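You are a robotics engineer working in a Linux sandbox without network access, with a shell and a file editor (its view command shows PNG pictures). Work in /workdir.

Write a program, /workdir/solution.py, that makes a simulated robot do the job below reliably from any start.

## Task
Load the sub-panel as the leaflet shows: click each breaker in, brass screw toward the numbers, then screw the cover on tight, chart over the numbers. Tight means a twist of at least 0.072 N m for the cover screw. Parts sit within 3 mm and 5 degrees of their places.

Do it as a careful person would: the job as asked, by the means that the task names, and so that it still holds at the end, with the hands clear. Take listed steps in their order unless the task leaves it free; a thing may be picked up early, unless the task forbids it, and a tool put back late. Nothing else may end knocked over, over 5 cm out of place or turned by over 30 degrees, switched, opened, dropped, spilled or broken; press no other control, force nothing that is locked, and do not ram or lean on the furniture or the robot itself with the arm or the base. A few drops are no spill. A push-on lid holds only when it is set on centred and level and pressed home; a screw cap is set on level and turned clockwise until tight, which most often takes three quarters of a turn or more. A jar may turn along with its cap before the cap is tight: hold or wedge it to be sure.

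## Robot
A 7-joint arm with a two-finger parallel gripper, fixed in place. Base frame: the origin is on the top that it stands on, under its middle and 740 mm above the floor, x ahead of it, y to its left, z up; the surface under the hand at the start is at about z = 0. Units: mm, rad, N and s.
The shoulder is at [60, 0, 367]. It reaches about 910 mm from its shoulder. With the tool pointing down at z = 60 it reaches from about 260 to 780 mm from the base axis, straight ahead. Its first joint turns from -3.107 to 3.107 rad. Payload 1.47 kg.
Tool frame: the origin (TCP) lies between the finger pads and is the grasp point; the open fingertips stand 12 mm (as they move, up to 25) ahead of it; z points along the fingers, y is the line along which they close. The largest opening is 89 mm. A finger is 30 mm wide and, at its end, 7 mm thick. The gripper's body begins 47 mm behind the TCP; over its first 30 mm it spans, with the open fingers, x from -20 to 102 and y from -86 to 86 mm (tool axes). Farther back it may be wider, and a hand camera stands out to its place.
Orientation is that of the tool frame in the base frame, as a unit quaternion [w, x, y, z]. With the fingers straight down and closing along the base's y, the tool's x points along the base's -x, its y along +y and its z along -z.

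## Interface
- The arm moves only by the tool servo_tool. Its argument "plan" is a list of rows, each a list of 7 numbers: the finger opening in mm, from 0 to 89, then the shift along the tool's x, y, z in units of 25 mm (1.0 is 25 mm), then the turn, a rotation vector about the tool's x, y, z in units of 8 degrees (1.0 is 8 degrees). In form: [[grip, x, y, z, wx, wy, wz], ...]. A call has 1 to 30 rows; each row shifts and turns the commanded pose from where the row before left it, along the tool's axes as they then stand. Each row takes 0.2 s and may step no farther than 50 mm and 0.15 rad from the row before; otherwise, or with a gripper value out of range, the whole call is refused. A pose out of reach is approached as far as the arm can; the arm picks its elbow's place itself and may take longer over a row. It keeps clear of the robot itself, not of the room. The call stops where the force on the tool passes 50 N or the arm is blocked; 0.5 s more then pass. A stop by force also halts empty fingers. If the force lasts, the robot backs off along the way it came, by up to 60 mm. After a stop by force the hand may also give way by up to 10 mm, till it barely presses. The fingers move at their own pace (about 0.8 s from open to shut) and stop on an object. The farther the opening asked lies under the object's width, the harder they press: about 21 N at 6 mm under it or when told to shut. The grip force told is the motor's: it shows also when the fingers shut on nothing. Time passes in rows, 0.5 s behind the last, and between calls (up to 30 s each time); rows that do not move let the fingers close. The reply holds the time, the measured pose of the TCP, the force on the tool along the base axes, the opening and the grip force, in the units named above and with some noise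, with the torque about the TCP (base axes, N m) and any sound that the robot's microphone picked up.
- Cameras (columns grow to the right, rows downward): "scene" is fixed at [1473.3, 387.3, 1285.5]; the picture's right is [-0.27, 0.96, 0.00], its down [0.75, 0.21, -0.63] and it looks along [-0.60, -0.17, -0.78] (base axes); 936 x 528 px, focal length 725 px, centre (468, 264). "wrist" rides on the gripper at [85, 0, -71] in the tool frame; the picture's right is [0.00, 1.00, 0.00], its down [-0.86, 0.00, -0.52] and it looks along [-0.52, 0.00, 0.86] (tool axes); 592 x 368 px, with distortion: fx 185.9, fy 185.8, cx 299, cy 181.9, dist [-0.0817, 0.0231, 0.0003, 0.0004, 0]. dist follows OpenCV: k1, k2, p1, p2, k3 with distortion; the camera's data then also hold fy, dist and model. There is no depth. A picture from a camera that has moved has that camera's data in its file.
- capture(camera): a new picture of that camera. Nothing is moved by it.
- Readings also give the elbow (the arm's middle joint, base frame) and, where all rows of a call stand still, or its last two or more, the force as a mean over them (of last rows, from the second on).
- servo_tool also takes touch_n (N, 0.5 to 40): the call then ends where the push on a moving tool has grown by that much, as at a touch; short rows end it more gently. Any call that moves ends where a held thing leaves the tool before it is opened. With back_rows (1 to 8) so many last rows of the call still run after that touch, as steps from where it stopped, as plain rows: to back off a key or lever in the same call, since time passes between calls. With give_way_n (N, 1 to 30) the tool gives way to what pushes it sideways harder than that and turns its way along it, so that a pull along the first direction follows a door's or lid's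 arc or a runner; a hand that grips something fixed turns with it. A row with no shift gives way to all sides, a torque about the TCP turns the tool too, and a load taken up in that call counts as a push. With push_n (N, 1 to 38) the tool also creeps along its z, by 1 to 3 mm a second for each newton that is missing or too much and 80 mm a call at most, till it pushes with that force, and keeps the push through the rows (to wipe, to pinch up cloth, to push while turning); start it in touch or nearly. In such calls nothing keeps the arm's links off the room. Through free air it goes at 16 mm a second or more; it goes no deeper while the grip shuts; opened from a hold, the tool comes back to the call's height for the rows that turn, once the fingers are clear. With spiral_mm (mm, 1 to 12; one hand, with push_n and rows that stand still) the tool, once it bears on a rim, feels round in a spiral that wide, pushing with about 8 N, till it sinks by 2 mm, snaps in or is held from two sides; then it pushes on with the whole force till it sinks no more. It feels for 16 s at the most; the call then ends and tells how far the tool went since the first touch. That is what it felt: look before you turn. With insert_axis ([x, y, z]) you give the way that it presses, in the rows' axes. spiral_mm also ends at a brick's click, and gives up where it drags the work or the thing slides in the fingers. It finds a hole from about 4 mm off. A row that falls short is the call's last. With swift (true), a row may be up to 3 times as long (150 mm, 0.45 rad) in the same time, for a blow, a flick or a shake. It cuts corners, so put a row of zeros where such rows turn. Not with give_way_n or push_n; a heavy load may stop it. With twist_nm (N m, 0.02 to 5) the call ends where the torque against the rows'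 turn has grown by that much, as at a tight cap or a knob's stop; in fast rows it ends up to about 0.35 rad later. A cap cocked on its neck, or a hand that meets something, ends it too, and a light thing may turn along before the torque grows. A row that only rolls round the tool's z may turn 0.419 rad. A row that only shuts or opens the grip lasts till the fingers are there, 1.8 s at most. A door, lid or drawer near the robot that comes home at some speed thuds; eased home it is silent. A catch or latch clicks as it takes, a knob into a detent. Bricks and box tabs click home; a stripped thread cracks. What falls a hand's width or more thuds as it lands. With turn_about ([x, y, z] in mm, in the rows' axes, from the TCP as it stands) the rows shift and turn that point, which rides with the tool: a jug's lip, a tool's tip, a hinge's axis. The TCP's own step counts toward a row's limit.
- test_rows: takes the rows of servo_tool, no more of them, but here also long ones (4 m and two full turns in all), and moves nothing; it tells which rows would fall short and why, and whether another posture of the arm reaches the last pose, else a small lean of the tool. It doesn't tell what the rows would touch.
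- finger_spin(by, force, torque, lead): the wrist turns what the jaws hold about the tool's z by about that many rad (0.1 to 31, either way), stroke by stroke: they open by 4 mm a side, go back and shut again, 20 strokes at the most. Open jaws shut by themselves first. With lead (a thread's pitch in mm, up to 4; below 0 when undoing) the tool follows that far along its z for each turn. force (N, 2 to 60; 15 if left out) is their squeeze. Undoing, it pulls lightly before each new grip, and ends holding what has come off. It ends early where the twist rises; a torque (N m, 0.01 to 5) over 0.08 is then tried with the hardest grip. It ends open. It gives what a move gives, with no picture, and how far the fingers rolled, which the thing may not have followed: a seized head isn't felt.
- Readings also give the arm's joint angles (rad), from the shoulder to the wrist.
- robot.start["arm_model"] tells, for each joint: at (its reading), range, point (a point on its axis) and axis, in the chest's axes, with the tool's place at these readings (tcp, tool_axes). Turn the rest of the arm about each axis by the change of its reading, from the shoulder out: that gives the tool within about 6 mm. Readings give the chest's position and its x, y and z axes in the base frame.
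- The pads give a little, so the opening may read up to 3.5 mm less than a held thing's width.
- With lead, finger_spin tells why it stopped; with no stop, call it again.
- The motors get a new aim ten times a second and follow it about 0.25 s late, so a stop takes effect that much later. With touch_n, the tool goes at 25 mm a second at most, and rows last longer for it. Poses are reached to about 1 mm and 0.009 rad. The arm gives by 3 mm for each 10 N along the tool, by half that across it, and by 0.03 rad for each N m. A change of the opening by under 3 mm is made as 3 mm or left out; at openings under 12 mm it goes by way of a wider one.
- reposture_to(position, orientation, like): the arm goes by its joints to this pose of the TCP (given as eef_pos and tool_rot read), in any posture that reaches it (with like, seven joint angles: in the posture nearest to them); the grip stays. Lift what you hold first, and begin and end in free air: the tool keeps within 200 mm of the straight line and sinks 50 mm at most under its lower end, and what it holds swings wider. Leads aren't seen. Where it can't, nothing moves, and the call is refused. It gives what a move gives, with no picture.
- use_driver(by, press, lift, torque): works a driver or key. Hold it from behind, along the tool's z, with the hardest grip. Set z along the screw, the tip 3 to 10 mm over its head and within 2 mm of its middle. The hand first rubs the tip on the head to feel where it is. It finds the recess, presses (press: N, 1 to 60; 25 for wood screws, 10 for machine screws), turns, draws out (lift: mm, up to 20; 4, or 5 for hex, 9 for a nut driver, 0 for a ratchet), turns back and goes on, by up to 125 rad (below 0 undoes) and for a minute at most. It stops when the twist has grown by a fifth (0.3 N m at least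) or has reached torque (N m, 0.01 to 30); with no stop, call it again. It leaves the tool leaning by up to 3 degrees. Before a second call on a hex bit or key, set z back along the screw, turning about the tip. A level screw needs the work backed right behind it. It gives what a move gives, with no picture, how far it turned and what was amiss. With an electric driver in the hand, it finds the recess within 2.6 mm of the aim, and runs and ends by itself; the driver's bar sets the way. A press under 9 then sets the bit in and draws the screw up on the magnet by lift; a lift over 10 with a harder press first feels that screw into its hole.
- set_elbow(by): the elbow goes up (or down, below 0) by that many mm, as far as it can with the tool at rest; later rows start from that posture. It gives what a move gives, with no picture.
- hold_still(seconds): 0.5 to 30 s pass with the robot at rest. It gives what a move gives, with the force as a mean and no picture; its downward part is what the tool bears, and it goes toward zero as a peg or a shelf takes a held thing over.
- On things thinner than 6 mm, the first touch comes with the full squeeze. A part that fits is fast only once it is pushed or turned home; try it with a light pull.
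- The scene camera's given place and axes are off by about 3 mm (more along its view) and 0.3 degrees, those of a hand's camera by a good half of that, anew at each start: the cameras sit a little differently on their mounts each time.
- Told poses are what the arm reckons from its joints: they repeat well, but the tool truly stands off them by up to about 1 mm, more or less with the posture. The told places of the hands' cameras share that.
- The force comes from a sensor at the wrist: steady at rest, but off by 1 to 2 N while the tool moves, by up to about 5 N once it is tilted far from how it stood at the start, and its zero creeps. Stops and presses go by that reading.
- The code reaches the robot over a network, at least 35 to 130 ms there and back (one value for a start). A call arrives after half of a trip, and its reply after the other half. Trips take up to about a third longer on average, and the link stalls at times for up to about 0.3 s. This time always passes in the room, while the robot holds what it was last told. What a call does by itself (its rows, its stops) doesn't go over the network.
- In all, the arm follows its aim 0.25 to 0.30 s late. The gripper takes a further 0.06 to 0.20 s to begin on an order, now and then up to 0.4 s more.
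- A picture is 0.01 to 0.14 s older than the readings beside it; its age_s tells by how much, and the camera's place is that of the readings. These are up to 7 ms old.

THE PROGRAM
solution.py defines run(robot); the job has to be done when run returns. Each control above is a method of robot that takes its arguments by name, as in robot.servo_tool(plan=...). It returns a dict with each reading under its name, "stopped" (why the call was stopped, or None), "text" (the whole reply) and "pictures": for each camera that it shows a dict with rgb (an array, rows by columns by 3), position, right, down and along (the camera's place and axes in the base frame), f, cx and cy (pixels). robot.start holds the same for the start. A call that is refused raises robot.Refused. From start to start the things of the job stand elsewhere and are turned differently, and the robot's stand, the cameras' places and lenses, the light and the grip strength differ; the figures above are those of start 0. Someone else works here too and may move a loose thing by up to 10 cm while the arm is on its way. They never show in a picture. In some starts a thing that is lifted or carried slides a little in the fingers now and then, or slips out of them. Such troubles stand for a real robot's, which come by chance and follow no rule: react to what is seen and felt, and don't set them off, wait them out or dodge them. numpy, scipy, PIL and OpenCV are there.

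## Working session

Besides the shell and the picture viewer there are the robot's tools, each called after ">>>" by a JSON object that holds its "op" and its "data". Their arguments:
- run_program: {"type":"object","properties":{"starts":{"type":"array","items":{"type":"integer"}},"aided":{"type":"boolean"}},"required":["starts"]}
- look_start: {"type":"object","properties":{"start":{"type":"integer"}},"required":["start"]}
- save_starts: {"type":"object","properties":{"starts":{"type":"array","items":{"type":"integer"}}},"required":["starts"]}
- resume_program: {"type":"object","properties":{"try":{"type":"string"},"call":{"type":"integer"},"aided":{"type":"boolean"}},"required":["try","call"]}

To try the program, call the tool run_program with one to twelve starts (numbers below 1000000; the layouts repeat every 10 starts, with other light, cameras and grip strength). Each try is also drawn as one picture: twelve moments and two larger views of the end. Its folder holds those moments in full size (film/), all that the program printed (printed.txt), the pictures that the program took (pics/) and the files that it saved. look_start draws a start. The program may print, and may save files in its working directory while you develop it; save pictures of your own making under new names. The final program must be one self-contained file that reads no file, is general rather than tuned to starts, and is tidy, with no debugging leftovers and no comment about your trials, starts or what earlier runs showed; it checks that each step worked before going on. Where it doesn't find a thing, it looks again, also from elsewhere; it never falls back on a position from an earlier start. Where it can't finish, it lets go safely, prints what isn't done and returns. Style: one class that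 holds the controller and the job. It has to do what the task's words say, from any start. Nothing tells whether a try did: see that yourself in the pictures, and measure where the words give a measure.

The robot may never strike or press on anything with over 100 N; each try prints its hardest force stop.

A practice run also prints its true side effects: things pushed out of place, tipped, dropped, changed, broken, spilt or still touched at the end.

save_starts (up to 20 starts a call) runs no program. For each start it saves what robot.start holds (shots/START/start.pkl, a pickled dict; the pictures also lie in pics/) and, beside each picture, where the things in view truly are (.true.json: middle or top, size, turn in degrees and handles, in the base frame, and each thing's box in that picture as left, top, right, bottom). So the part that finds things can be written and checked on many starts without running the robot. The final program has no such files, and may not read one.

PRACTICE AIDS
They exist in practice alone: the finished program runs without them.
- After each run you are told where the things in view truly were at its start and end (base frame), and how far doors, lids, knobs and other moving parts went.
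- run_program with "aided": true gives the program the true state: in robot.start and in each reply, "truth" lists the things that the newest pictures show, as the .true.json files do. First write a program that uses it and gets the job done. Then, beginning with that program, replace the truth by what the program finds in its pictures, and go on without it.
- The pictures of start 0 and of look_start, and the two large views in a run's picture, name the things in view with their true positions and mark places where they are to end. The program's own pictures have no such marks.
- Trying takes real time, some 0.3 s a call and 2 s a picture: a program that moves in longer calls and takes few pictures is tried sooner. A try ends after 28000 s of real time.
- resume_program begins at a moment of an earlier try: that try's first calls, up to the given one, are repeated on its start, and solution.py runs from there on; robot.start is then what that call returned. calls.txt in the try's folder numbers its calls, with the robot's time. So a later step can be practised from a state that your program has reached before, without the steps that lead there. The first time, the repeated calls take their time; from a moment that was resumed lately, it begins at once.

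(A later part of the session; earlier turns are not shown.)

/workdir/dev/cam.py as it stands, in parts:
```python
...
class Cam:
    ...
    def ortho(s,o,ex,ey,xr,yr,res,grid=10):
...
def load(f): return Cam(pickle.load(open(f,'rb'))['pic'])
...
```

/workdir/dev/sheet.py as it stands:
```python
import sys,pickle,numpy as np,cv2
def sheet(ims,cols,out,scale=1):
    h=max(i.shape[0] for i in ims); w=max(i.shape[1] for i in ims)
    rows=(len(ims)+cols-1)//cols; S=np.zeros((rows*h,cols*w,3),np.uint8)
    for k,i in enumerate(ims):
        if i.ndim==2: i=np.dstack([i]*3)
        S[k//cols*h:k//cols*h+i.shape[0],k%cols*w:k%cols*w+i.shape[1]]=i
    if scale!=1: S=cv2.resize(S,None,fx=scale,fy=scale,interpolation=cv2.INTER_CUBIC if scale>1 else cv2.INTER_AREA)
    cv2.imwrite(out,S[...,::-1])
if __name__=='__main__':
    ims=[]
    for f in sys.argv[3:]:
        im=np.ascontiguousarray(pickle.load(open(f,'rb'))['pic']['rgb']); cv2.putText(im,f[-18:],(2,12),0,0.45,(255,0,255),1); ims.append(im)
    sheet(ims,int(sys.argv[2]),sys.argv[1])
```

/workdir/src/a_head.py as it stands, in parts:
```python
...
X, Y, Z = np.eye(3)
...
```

View /workdir/v/a.png

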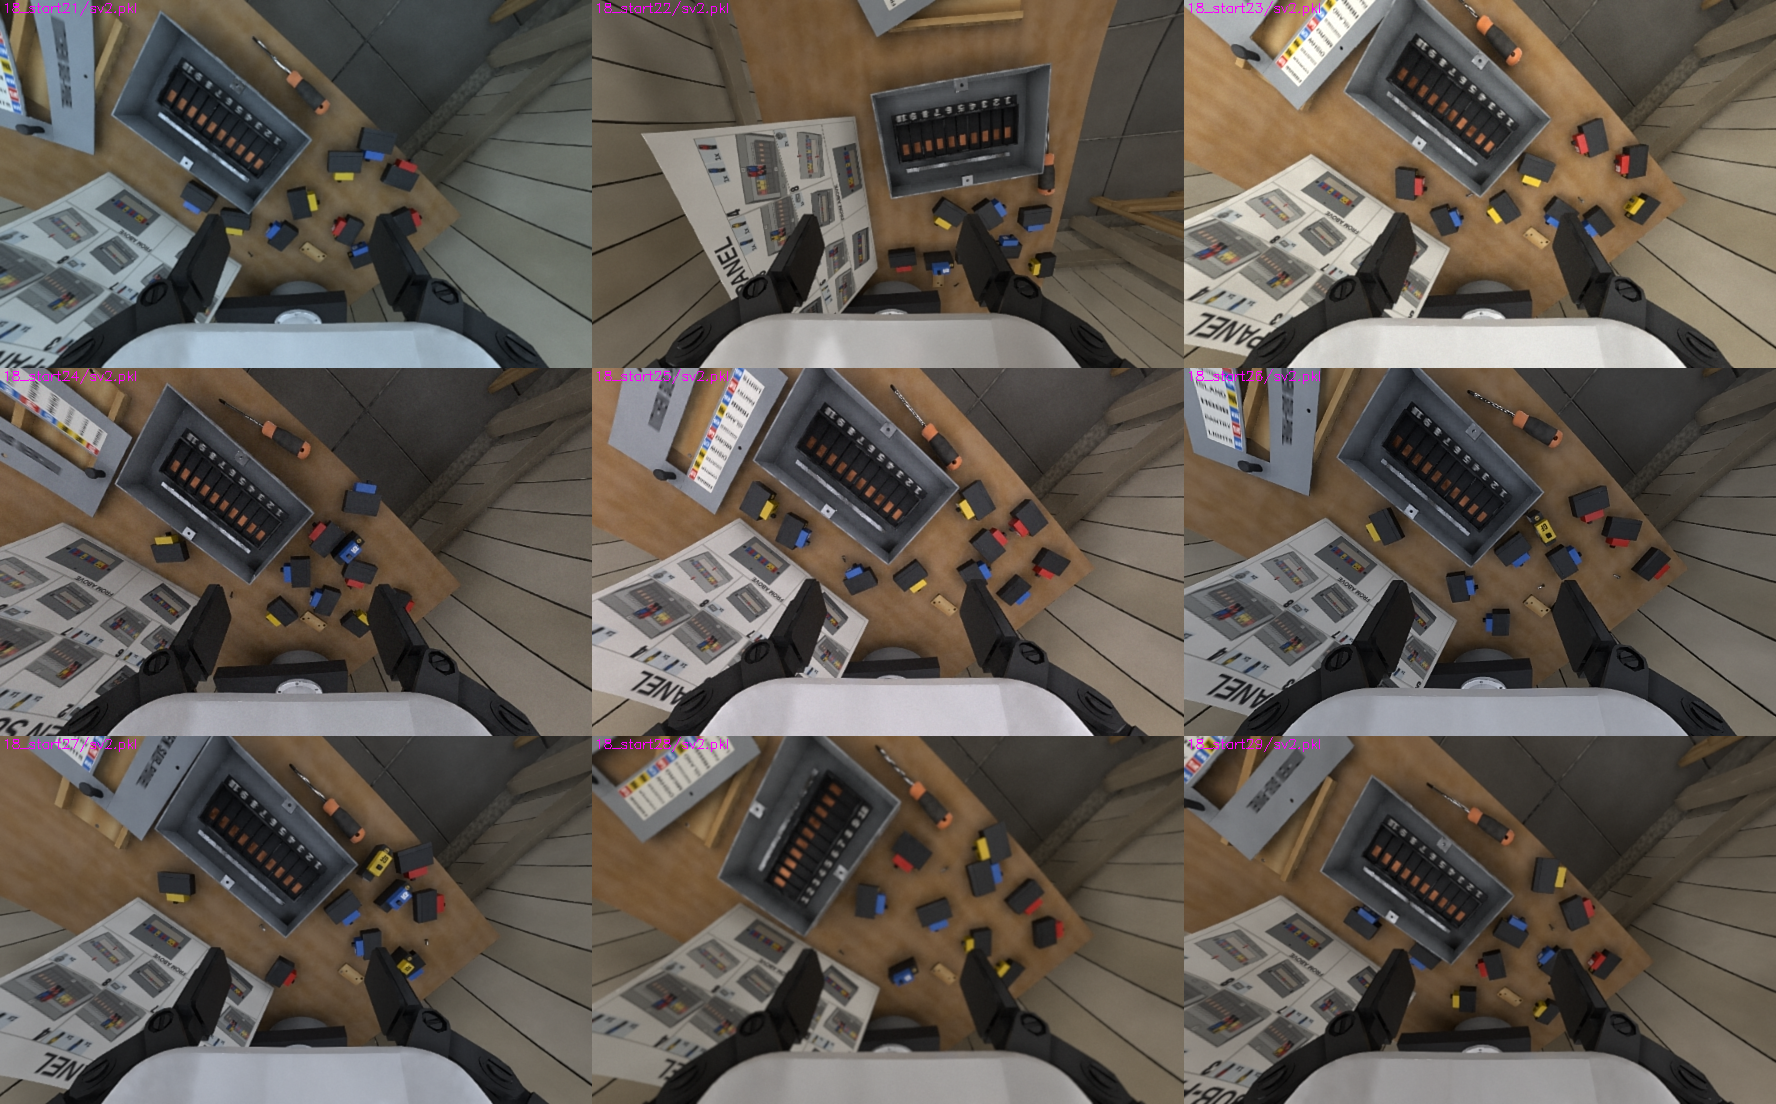

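View /workdir/v/b.png

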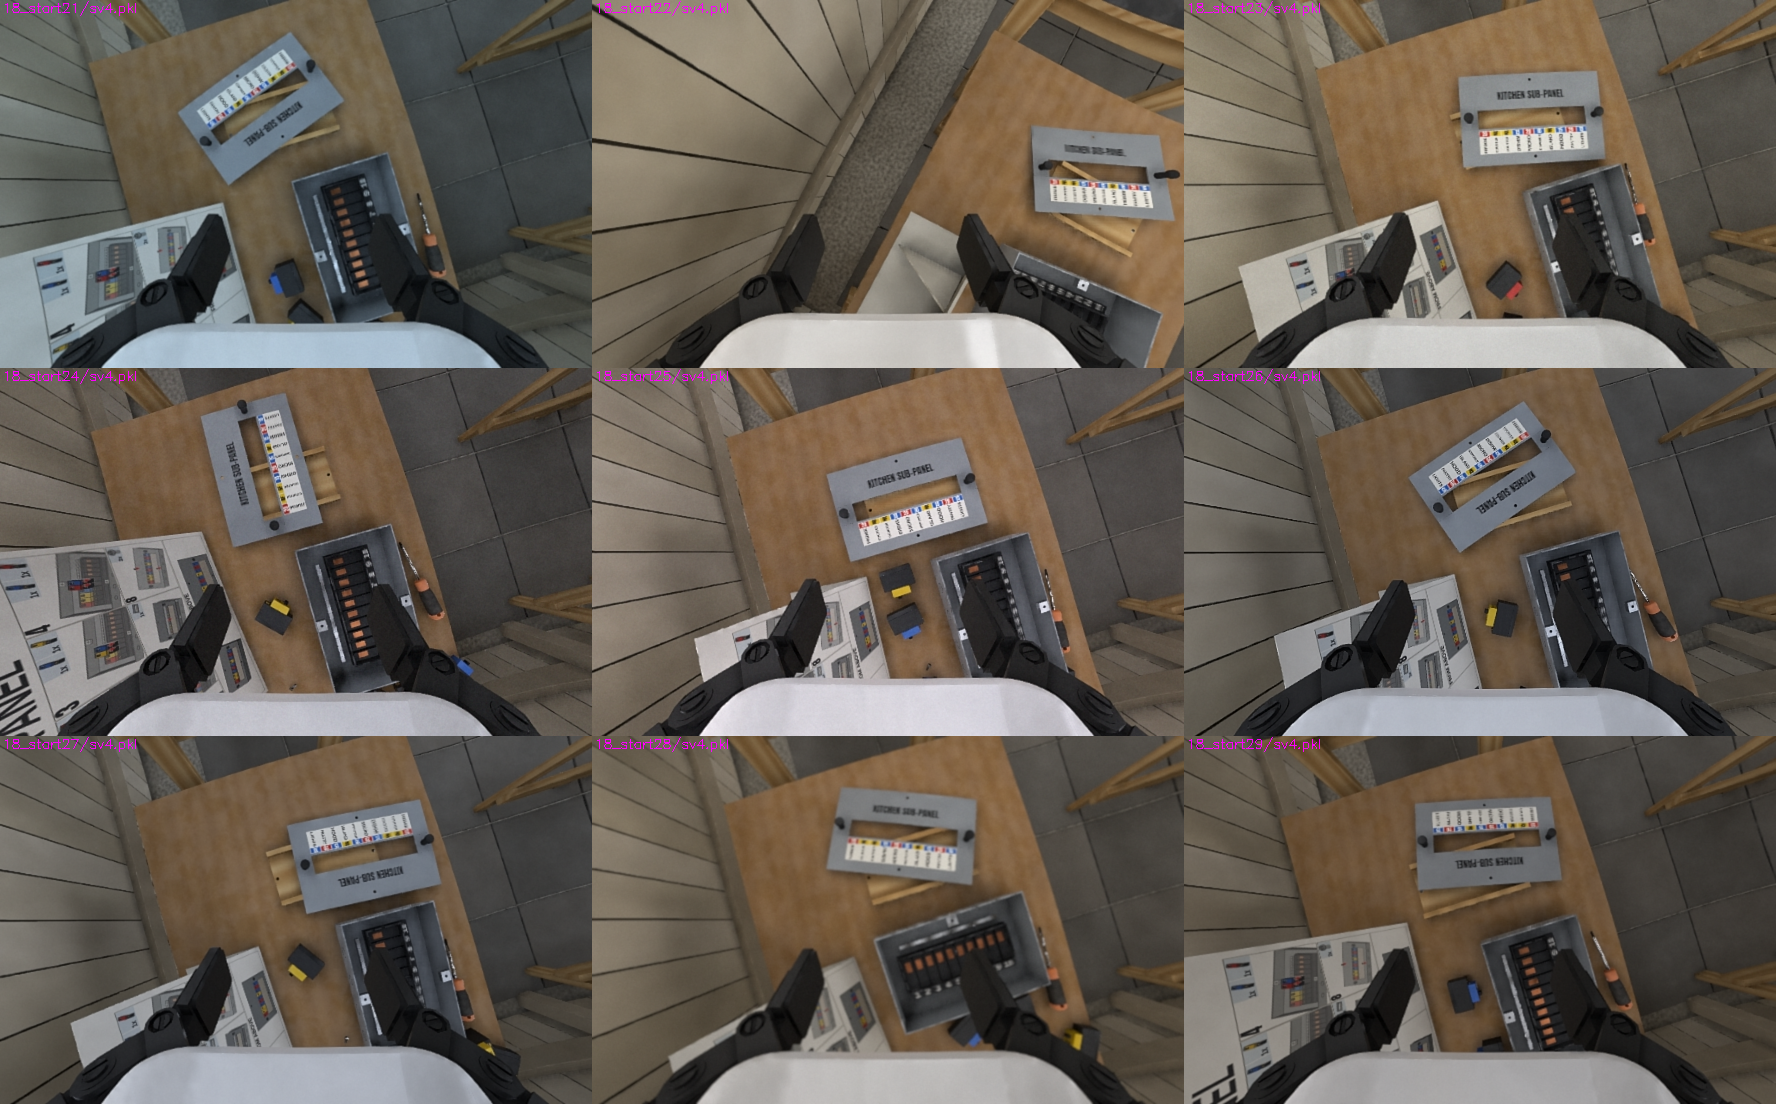

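```bash
cd /workdir; python3 dev/sheet.py v/a.png 3 runs/018_start2{0,4,8}/brk{0,4}.pkl runs/018_start2{0,4,8}/scr{0,1}.pkl; python3 - <<'E'
import pickle,numpy as np
np.set_printoptions(precision=3,suppress=True)
for s in range(20,30):
    d=pickle.load(open(f'runs/018_start{s}/sv2.pkl','rb')); p=d['pic']; T=d['pose']
    print(s,(np.array(p['position'])-T[:3,3])@T[:3,:3],np.array(p['along'])@T[:3,:3],np.array(p['right'])@T[:3,:3],p['f'],p['cx'],p['cy'],p['dist'][:2],p['rgb'].shape, p['rgb'][345:365,260:340].reshape(-1,3).mean(0).round())
print(p.keys())
E
```

```text
20 [ 84.965  -0.052 -71.2  ] [-0.518 -0.001  0.856] [0.    1.    0.001] 185.9 299.0 181.9 [-0.082  0.023] (368, 592, 3) [217. 198. 184.]
21 [ 85.034   0.666 -70.931] [-0.519  0.001  0.855] [ 0.     1.    -0.001] 185.9 299.0 181.9 [-0.082  0.023] (368, 592, 3) [172. 193. 210.]
22 [ 85.488   0.633 -70.798] [-0.519 -0.002  0.855] [-0.001  1.     0.002] 185.9 299.0 181.9 [-0.082  0.023] (368, 592, 3) [178. 175. 173.]
23 [ 84.695   0.814 -71.302] [-0.518  0.     0.855] [-0.  1. -0.] 185.9 299.0 181.9 [-0.082  0.023] (368, 592, 3) [227. 225. 221.]
24 [ 85.612  -0.212 -71.278] [-0.517 -0.001  0.856] [0.    1.    0.001] 185.9 299.0 181.9 [-0.082  0.023] (368, 592, 3) [165. 166. 173.]
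25 [ 85.845   0.072 -70.908] [-0.517  0.001  0.856] [0.003 1.    0.   ] 185.9 299.0 181.9 [-0.082  0.023] (368, 592, 3) [204. 200. 207.]
26 [ 85.544   0.31  -70.97 ] [-0.517 -0.001  0.856] [-0.001  1.     0.001] 185.9 299.0 181.9 [-0.082  0.023] (368, 592, 3) [163. 167. 176.]
27 [ 84.769   0.329 -71.15 ] [-0.517 -0.     0.856] [0.001 1.    0.001] 185.9 299.0 181.9 [-0.082  0.023] (368, 592, 3) [167. 172. 182.]
28 [ 85.113   0.531 -70.998] [-0.516 -0.     0.856] [-0.002  1.    -0.001] 185.9 299.0 181.9 [-0.082  0.023] (368, 592, 3) [157. 154. 152.]
29 [ 85.507   0.029 -70.966] [-0.517 -0.001  0.856] [-0.001  1.     0.001] 185.9 299.0 181.9 [-0.082  0.023] (368, 592, 3) [154. 152. 153.]
dict_keys(['position', 'right', 'down', 'along', 'f', 'cx', 'cy', 'fy', 'dist', 'model', 'age_s', 'rgb'])
```

View /workdir/v/a.png

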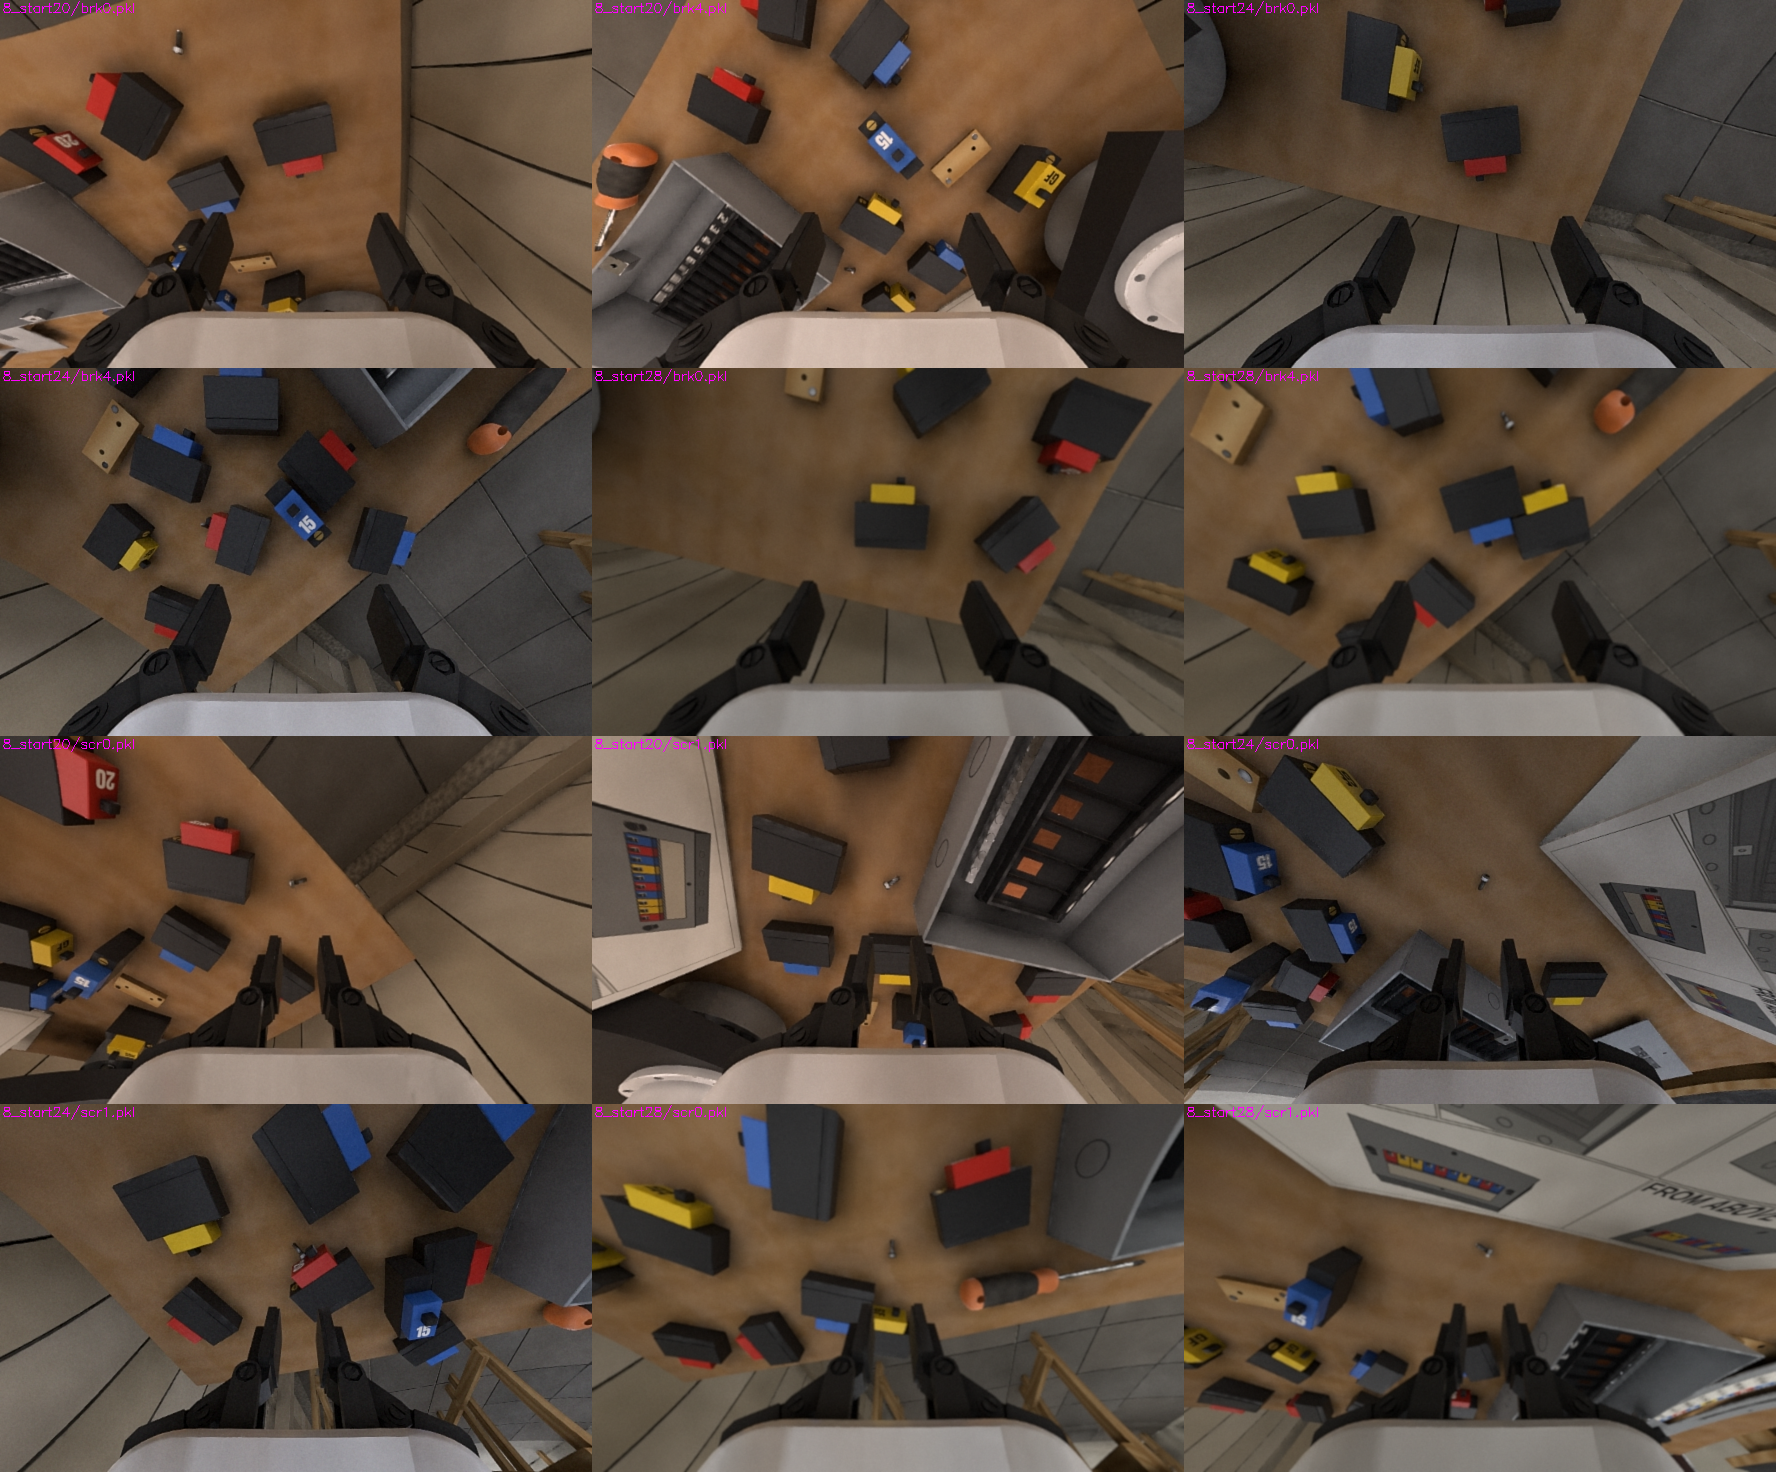

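```bash
cd /workdir; cat > dev/col.py <<'E'
import pickle,numpy as np,cv2,glob,sys
sys.path.insert(0,'dev'); from cam import *
import matplotlib; matplotlib.use('Agg'); import matplotlib.pyplot as plt
fig,ax=plt.subplots(2,4,figsize=(20,10))
for a,s in zip(ax.T,(20,21,24,28)):
    px=[];ws=[]
    for f in sorted(glob.glob(f'runs/018_start{s}/*.pkl')):
        if 'truth' in f or 'scene' in f: continue
        im=pickle.load(open(f,'rb'))['pic']['rgb']; ws.append(np.median(im[340:,220:380].reshape(-1,3),0))
        if 'brk' in f or 'pan' in f or 'cov' in f: px.append(cv2.GaussianBlur(im.astype(np.float32),(0,0),1)[:300:4,::4].reshape(-1,3))
    ws=np.array(ws); print(s,ws.mean(1).round(), (ws/ws.mean(1,keepdims=True)).std(0).round(3))
    w=np.median(ws/ws.mean(1,keepdims=True),0); p=np.vstack(px)/w+6
    u=np.log(p[:,0]/p[:,1]); v=np.log(p[:,1]/p[:,2])
    a[0].scatter(u,v,c=np.clip((p/255)**0.7,0,1),s=2); a[0].set_xlim(-1.2,2); a[0].set_ylim(-1.2,2.2); a[0].grid()
    a[1].scatter(u+v,np.log(p.mean(1)),c=np.clip((p/255)**0.7,0,1),s=2); a[1].grid(); a[1].set_xlim(-1,2); a[0].set_facecolor('#cfc');a[1].set_facecolor('#cfc')
plt.tight_layout(); plt.savefig('v/a.png',dpi=85)
E
python3 dev/col.py
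```

```text
Traceback (most recent call last):
  File "/workdir/dev/col.py", line 3, in <module>
    import matplotlib; matplotlib.use('Agg'); import matplotlib.pyplot as plt
    ^^^^^^^^^^^^^^^^^
ModuleNotFoundError: No module named 'matplotlib'
```

View /workdir/v/a.png

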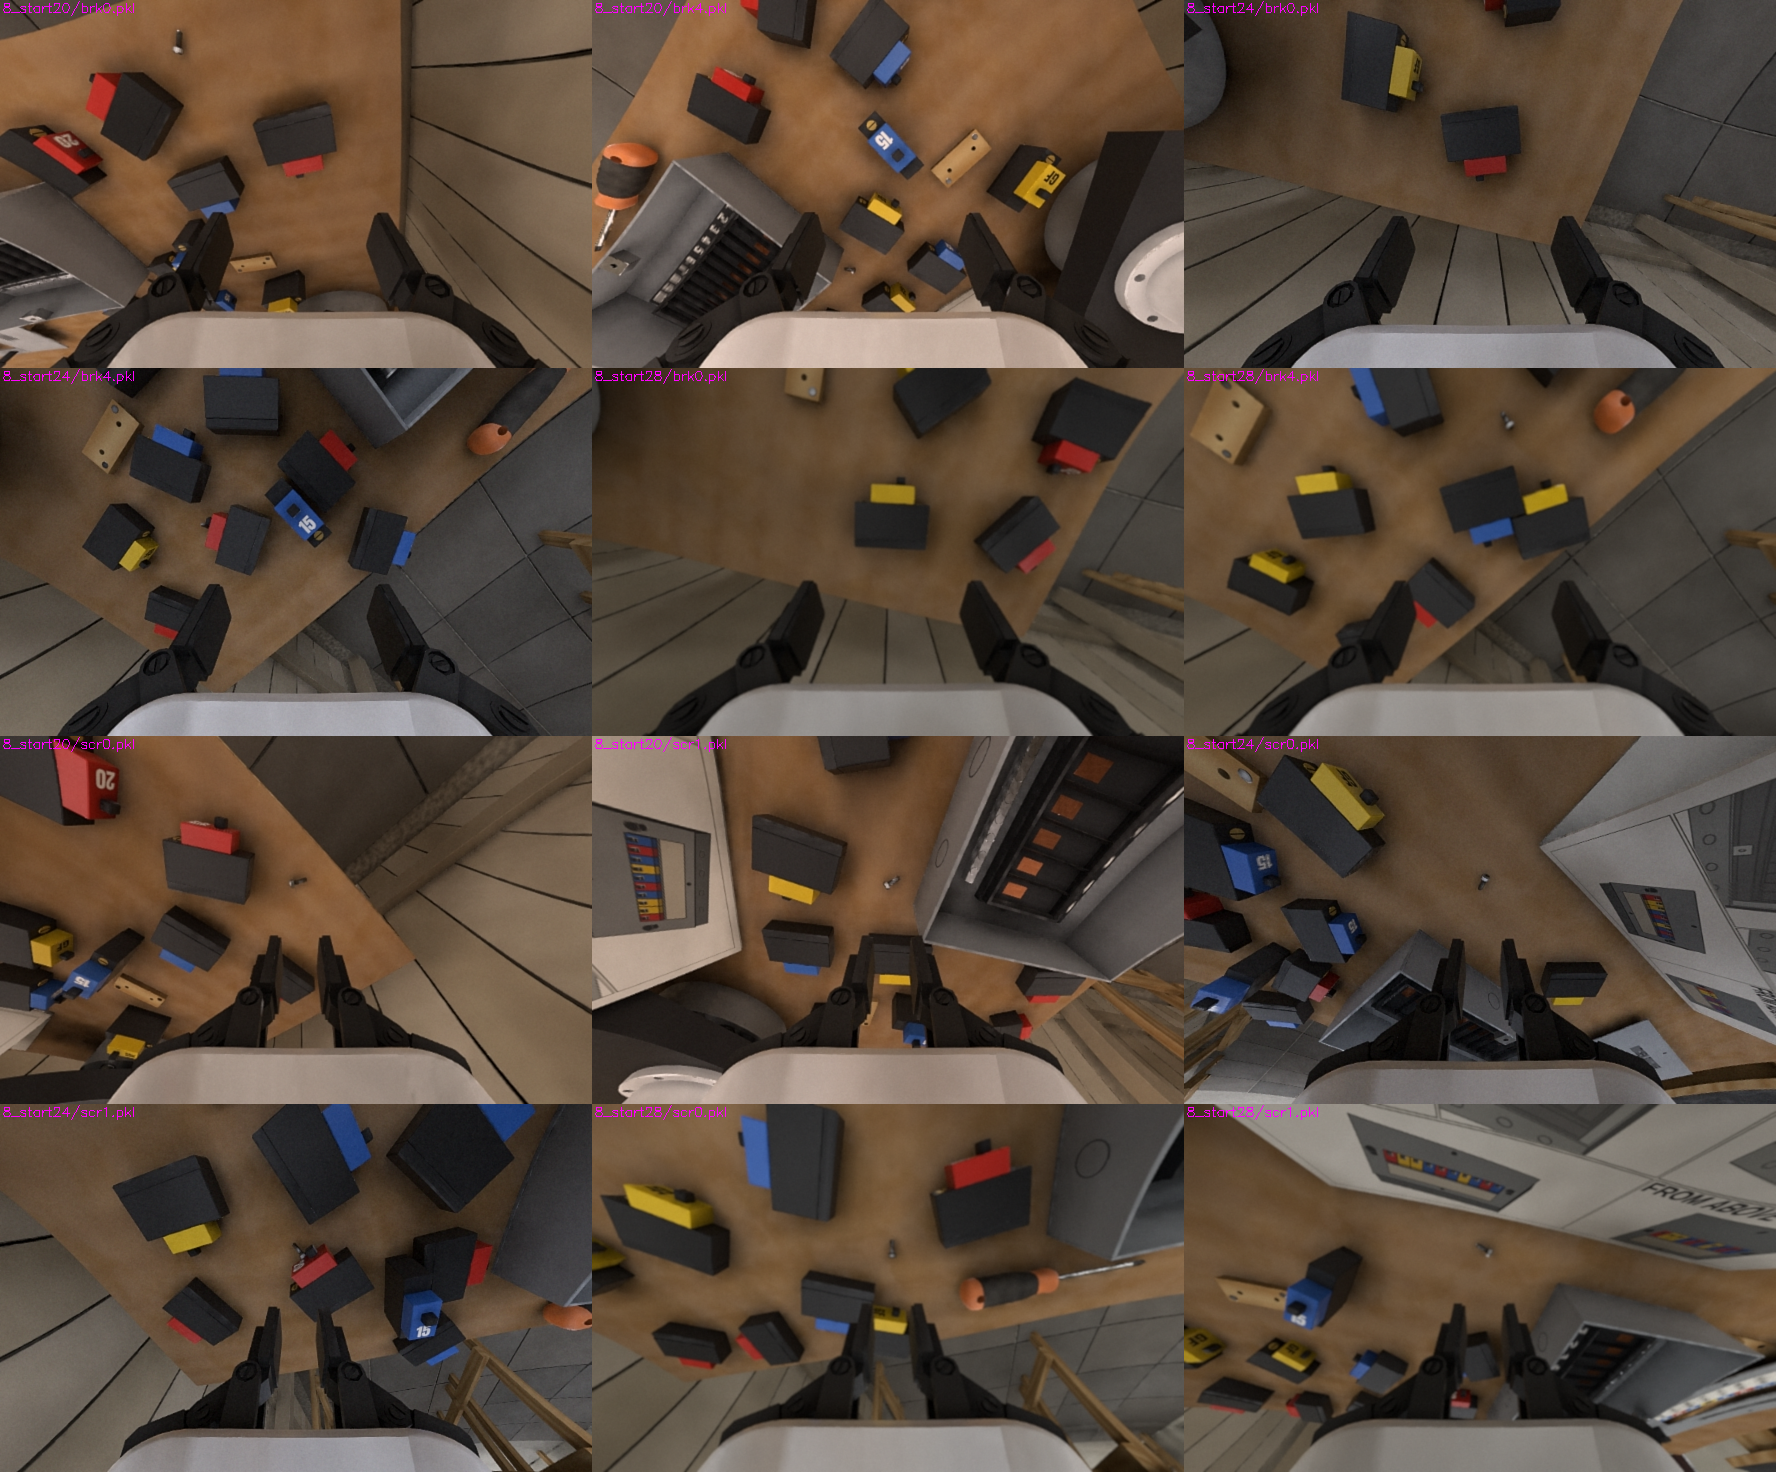

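```bash
cd /workdir; cat > dev/col.py <<'E'
import pickle,numpy as np,cv2,glob,sys
sys.path.insert(0,'dev'); from cam import *; from sheet import sheet
def scat(x,y,c,xr,yr,n=400):
    im=np.full((n,n,3),(190,255,190),np.uint8)
    X=lambda x:((x-xr[0])/(xr[1]-xr[0])*n); Y=lambda y:((yr[1]-y)/(yr[1]-yr[0])*n)
    for g in np.arange(-3,7,0.5):
        col=(0,90,0) if g==0 else (130,200,130)
        cv2.line(im,(int(X(g)),0),(int(X(g)),n),col); cv2.line(im,(0,int(Y(g))),(n,int(Y(g))),col)
    im[np.clip(Y(y),0,n-1).astype(int),np.clip(X(x),0,n-1).astype(int)]=c
    return im
A=[];B=[]
for s in (20,21,24,28):
    px=[];ws=[]
    for f in sorted(glob.glob(f'runs/018_start{s}/*.pkl')):
        if 'truth' in f or 'scene' in f: continue
        im=pickle.load(open(f,'rb'))['pic']['rgb']; ws.append(np.median(im[340:,220:380].reshape(-1,3),0))
        if 'brk' in f or 'pan' in f or 'cov' in f: px.append(cv2.GaussianBlur(im.astype(np.float32),(0,0),1)[:300:3,::3].reshape(-1,3))
    ws=np.array(ws); print(s,ws.mean(1).round(), (ws/ws.mean(1,keepdims=True)).std(0).round(3))
    w=np.median(ws/ws.mean(1,keepdims=True),0); p=np.vstack(px)/w+6
    u=np.log(p[:,0]/p[:,1]); v=np.log(p[:,1]/p[:,2]); c=np.clip((p/255)**0.7,0,1)*255
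    A.append(scat(u,v,c,(-1.2,2),(-1.1,2.1))); B.append(scat(u+v,np.log(p.mean(1)),c,(-1,2.2),(2.5,5.7)))
sheet(A+B,4,'v/a.png')
E
python3 dev/col.py
```

```text
20 [149. 145. 152. 185. 169. 193. 195. 196. 161. 167. 151. 173. 154. 146.
 142. 162. 191. 199. 207. 198. 196.] [0.01  0.002 0.01 ]
21 [151. 169. 159. 182. 168. 219. 189. 171. 176. 175. 162. 165. 140. 164.
 188. 198. 191. 202. 195. 227.] [0.008 0.002 0.009]
24 [157. 156. 171. 193. 140. 198. 175. 162. 148. 138. 157. 172. 123. 152.
 155. 192. 167. 180. 195. 179.] [0.01  0.002 0.01 ]
28 [135. 142. 146. 153. 156. 160. 183. 170. 150. 150. 136. 129. 146. 152.
 128. 141. 173. 156. 163. 186. 189.] [0.009 0.002 0.01 ]
```

View /workdir/v/a.png

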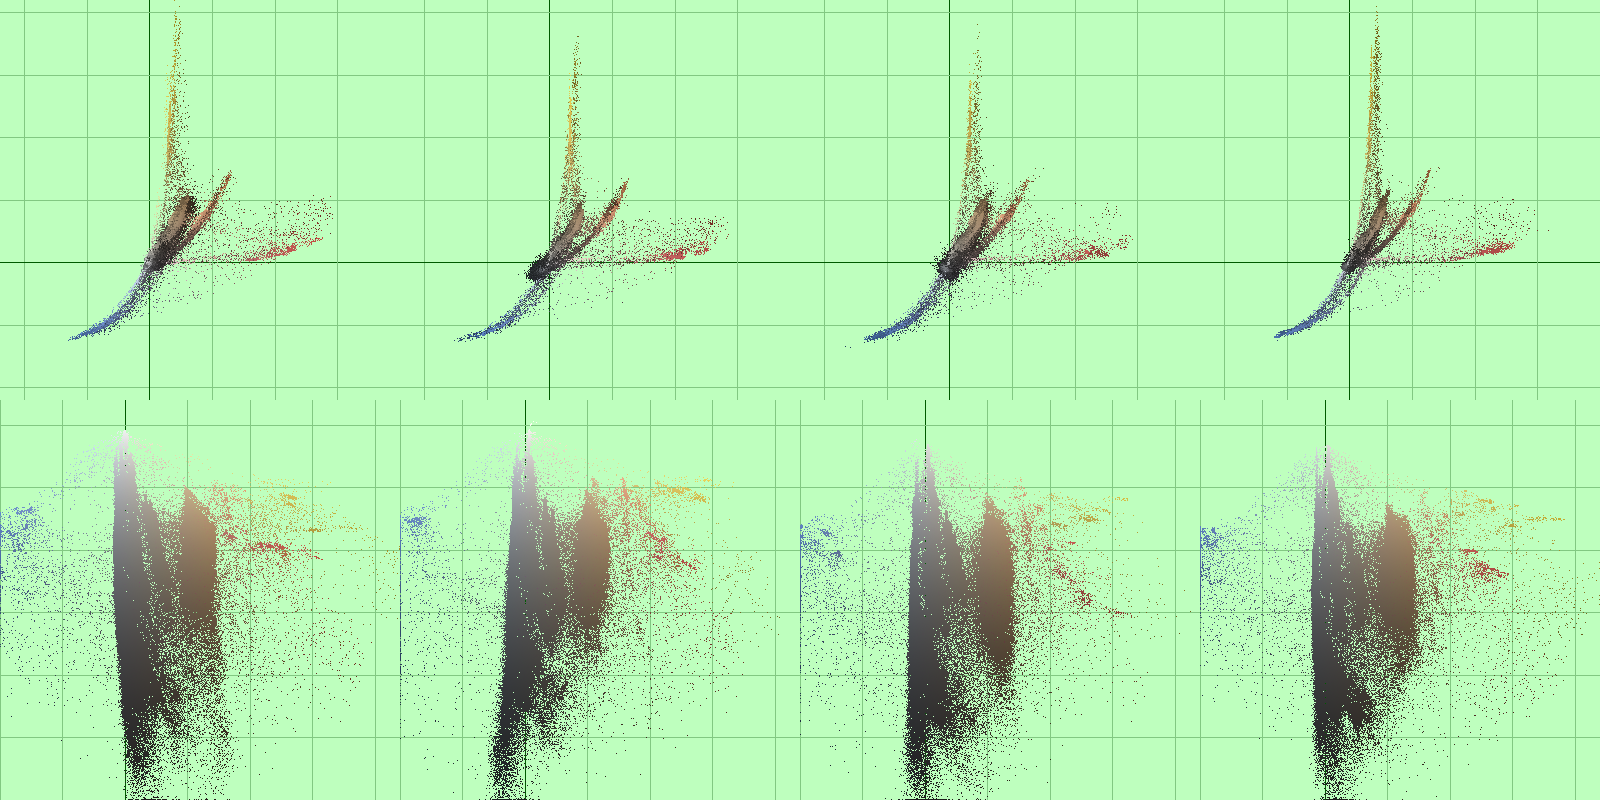

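```bash
cd /workdir; cat > dev/o1.py <<'E'
import pickle,numpy as np,cv2,glob,sys
sys.path.insert(0,'dev'); from cam import *; from sheet import sheet
T=pickle.load(open('runs/018_start23/truth.pkl','rb')); t=[t for t in T if 'grey' in t['name']][0]; print(t)
ex,ey=fr(t['yaw']); ims=[]
for n in ('pan0','pan1','pan2','pan3'):
    c=load(f'runs/018_start23/{n}.pkl'); ims.append(c.ortho([*t['centre'][:2],17],ex,ey,(-170,170),(-110,110),0.4)[...,::-1])
sheet(ims,2,'v/a.png')
E
python3 dev/o1.py
```

```text
{'name': 'grey sub-panel', 'centre': [605.0, 18.0, 33.0], 'size': [330.0, 210.0, 66.0], 'yaw': 45.0, 'tilt': 0, 'foot_top_z': [0.0, 66.0]}
```

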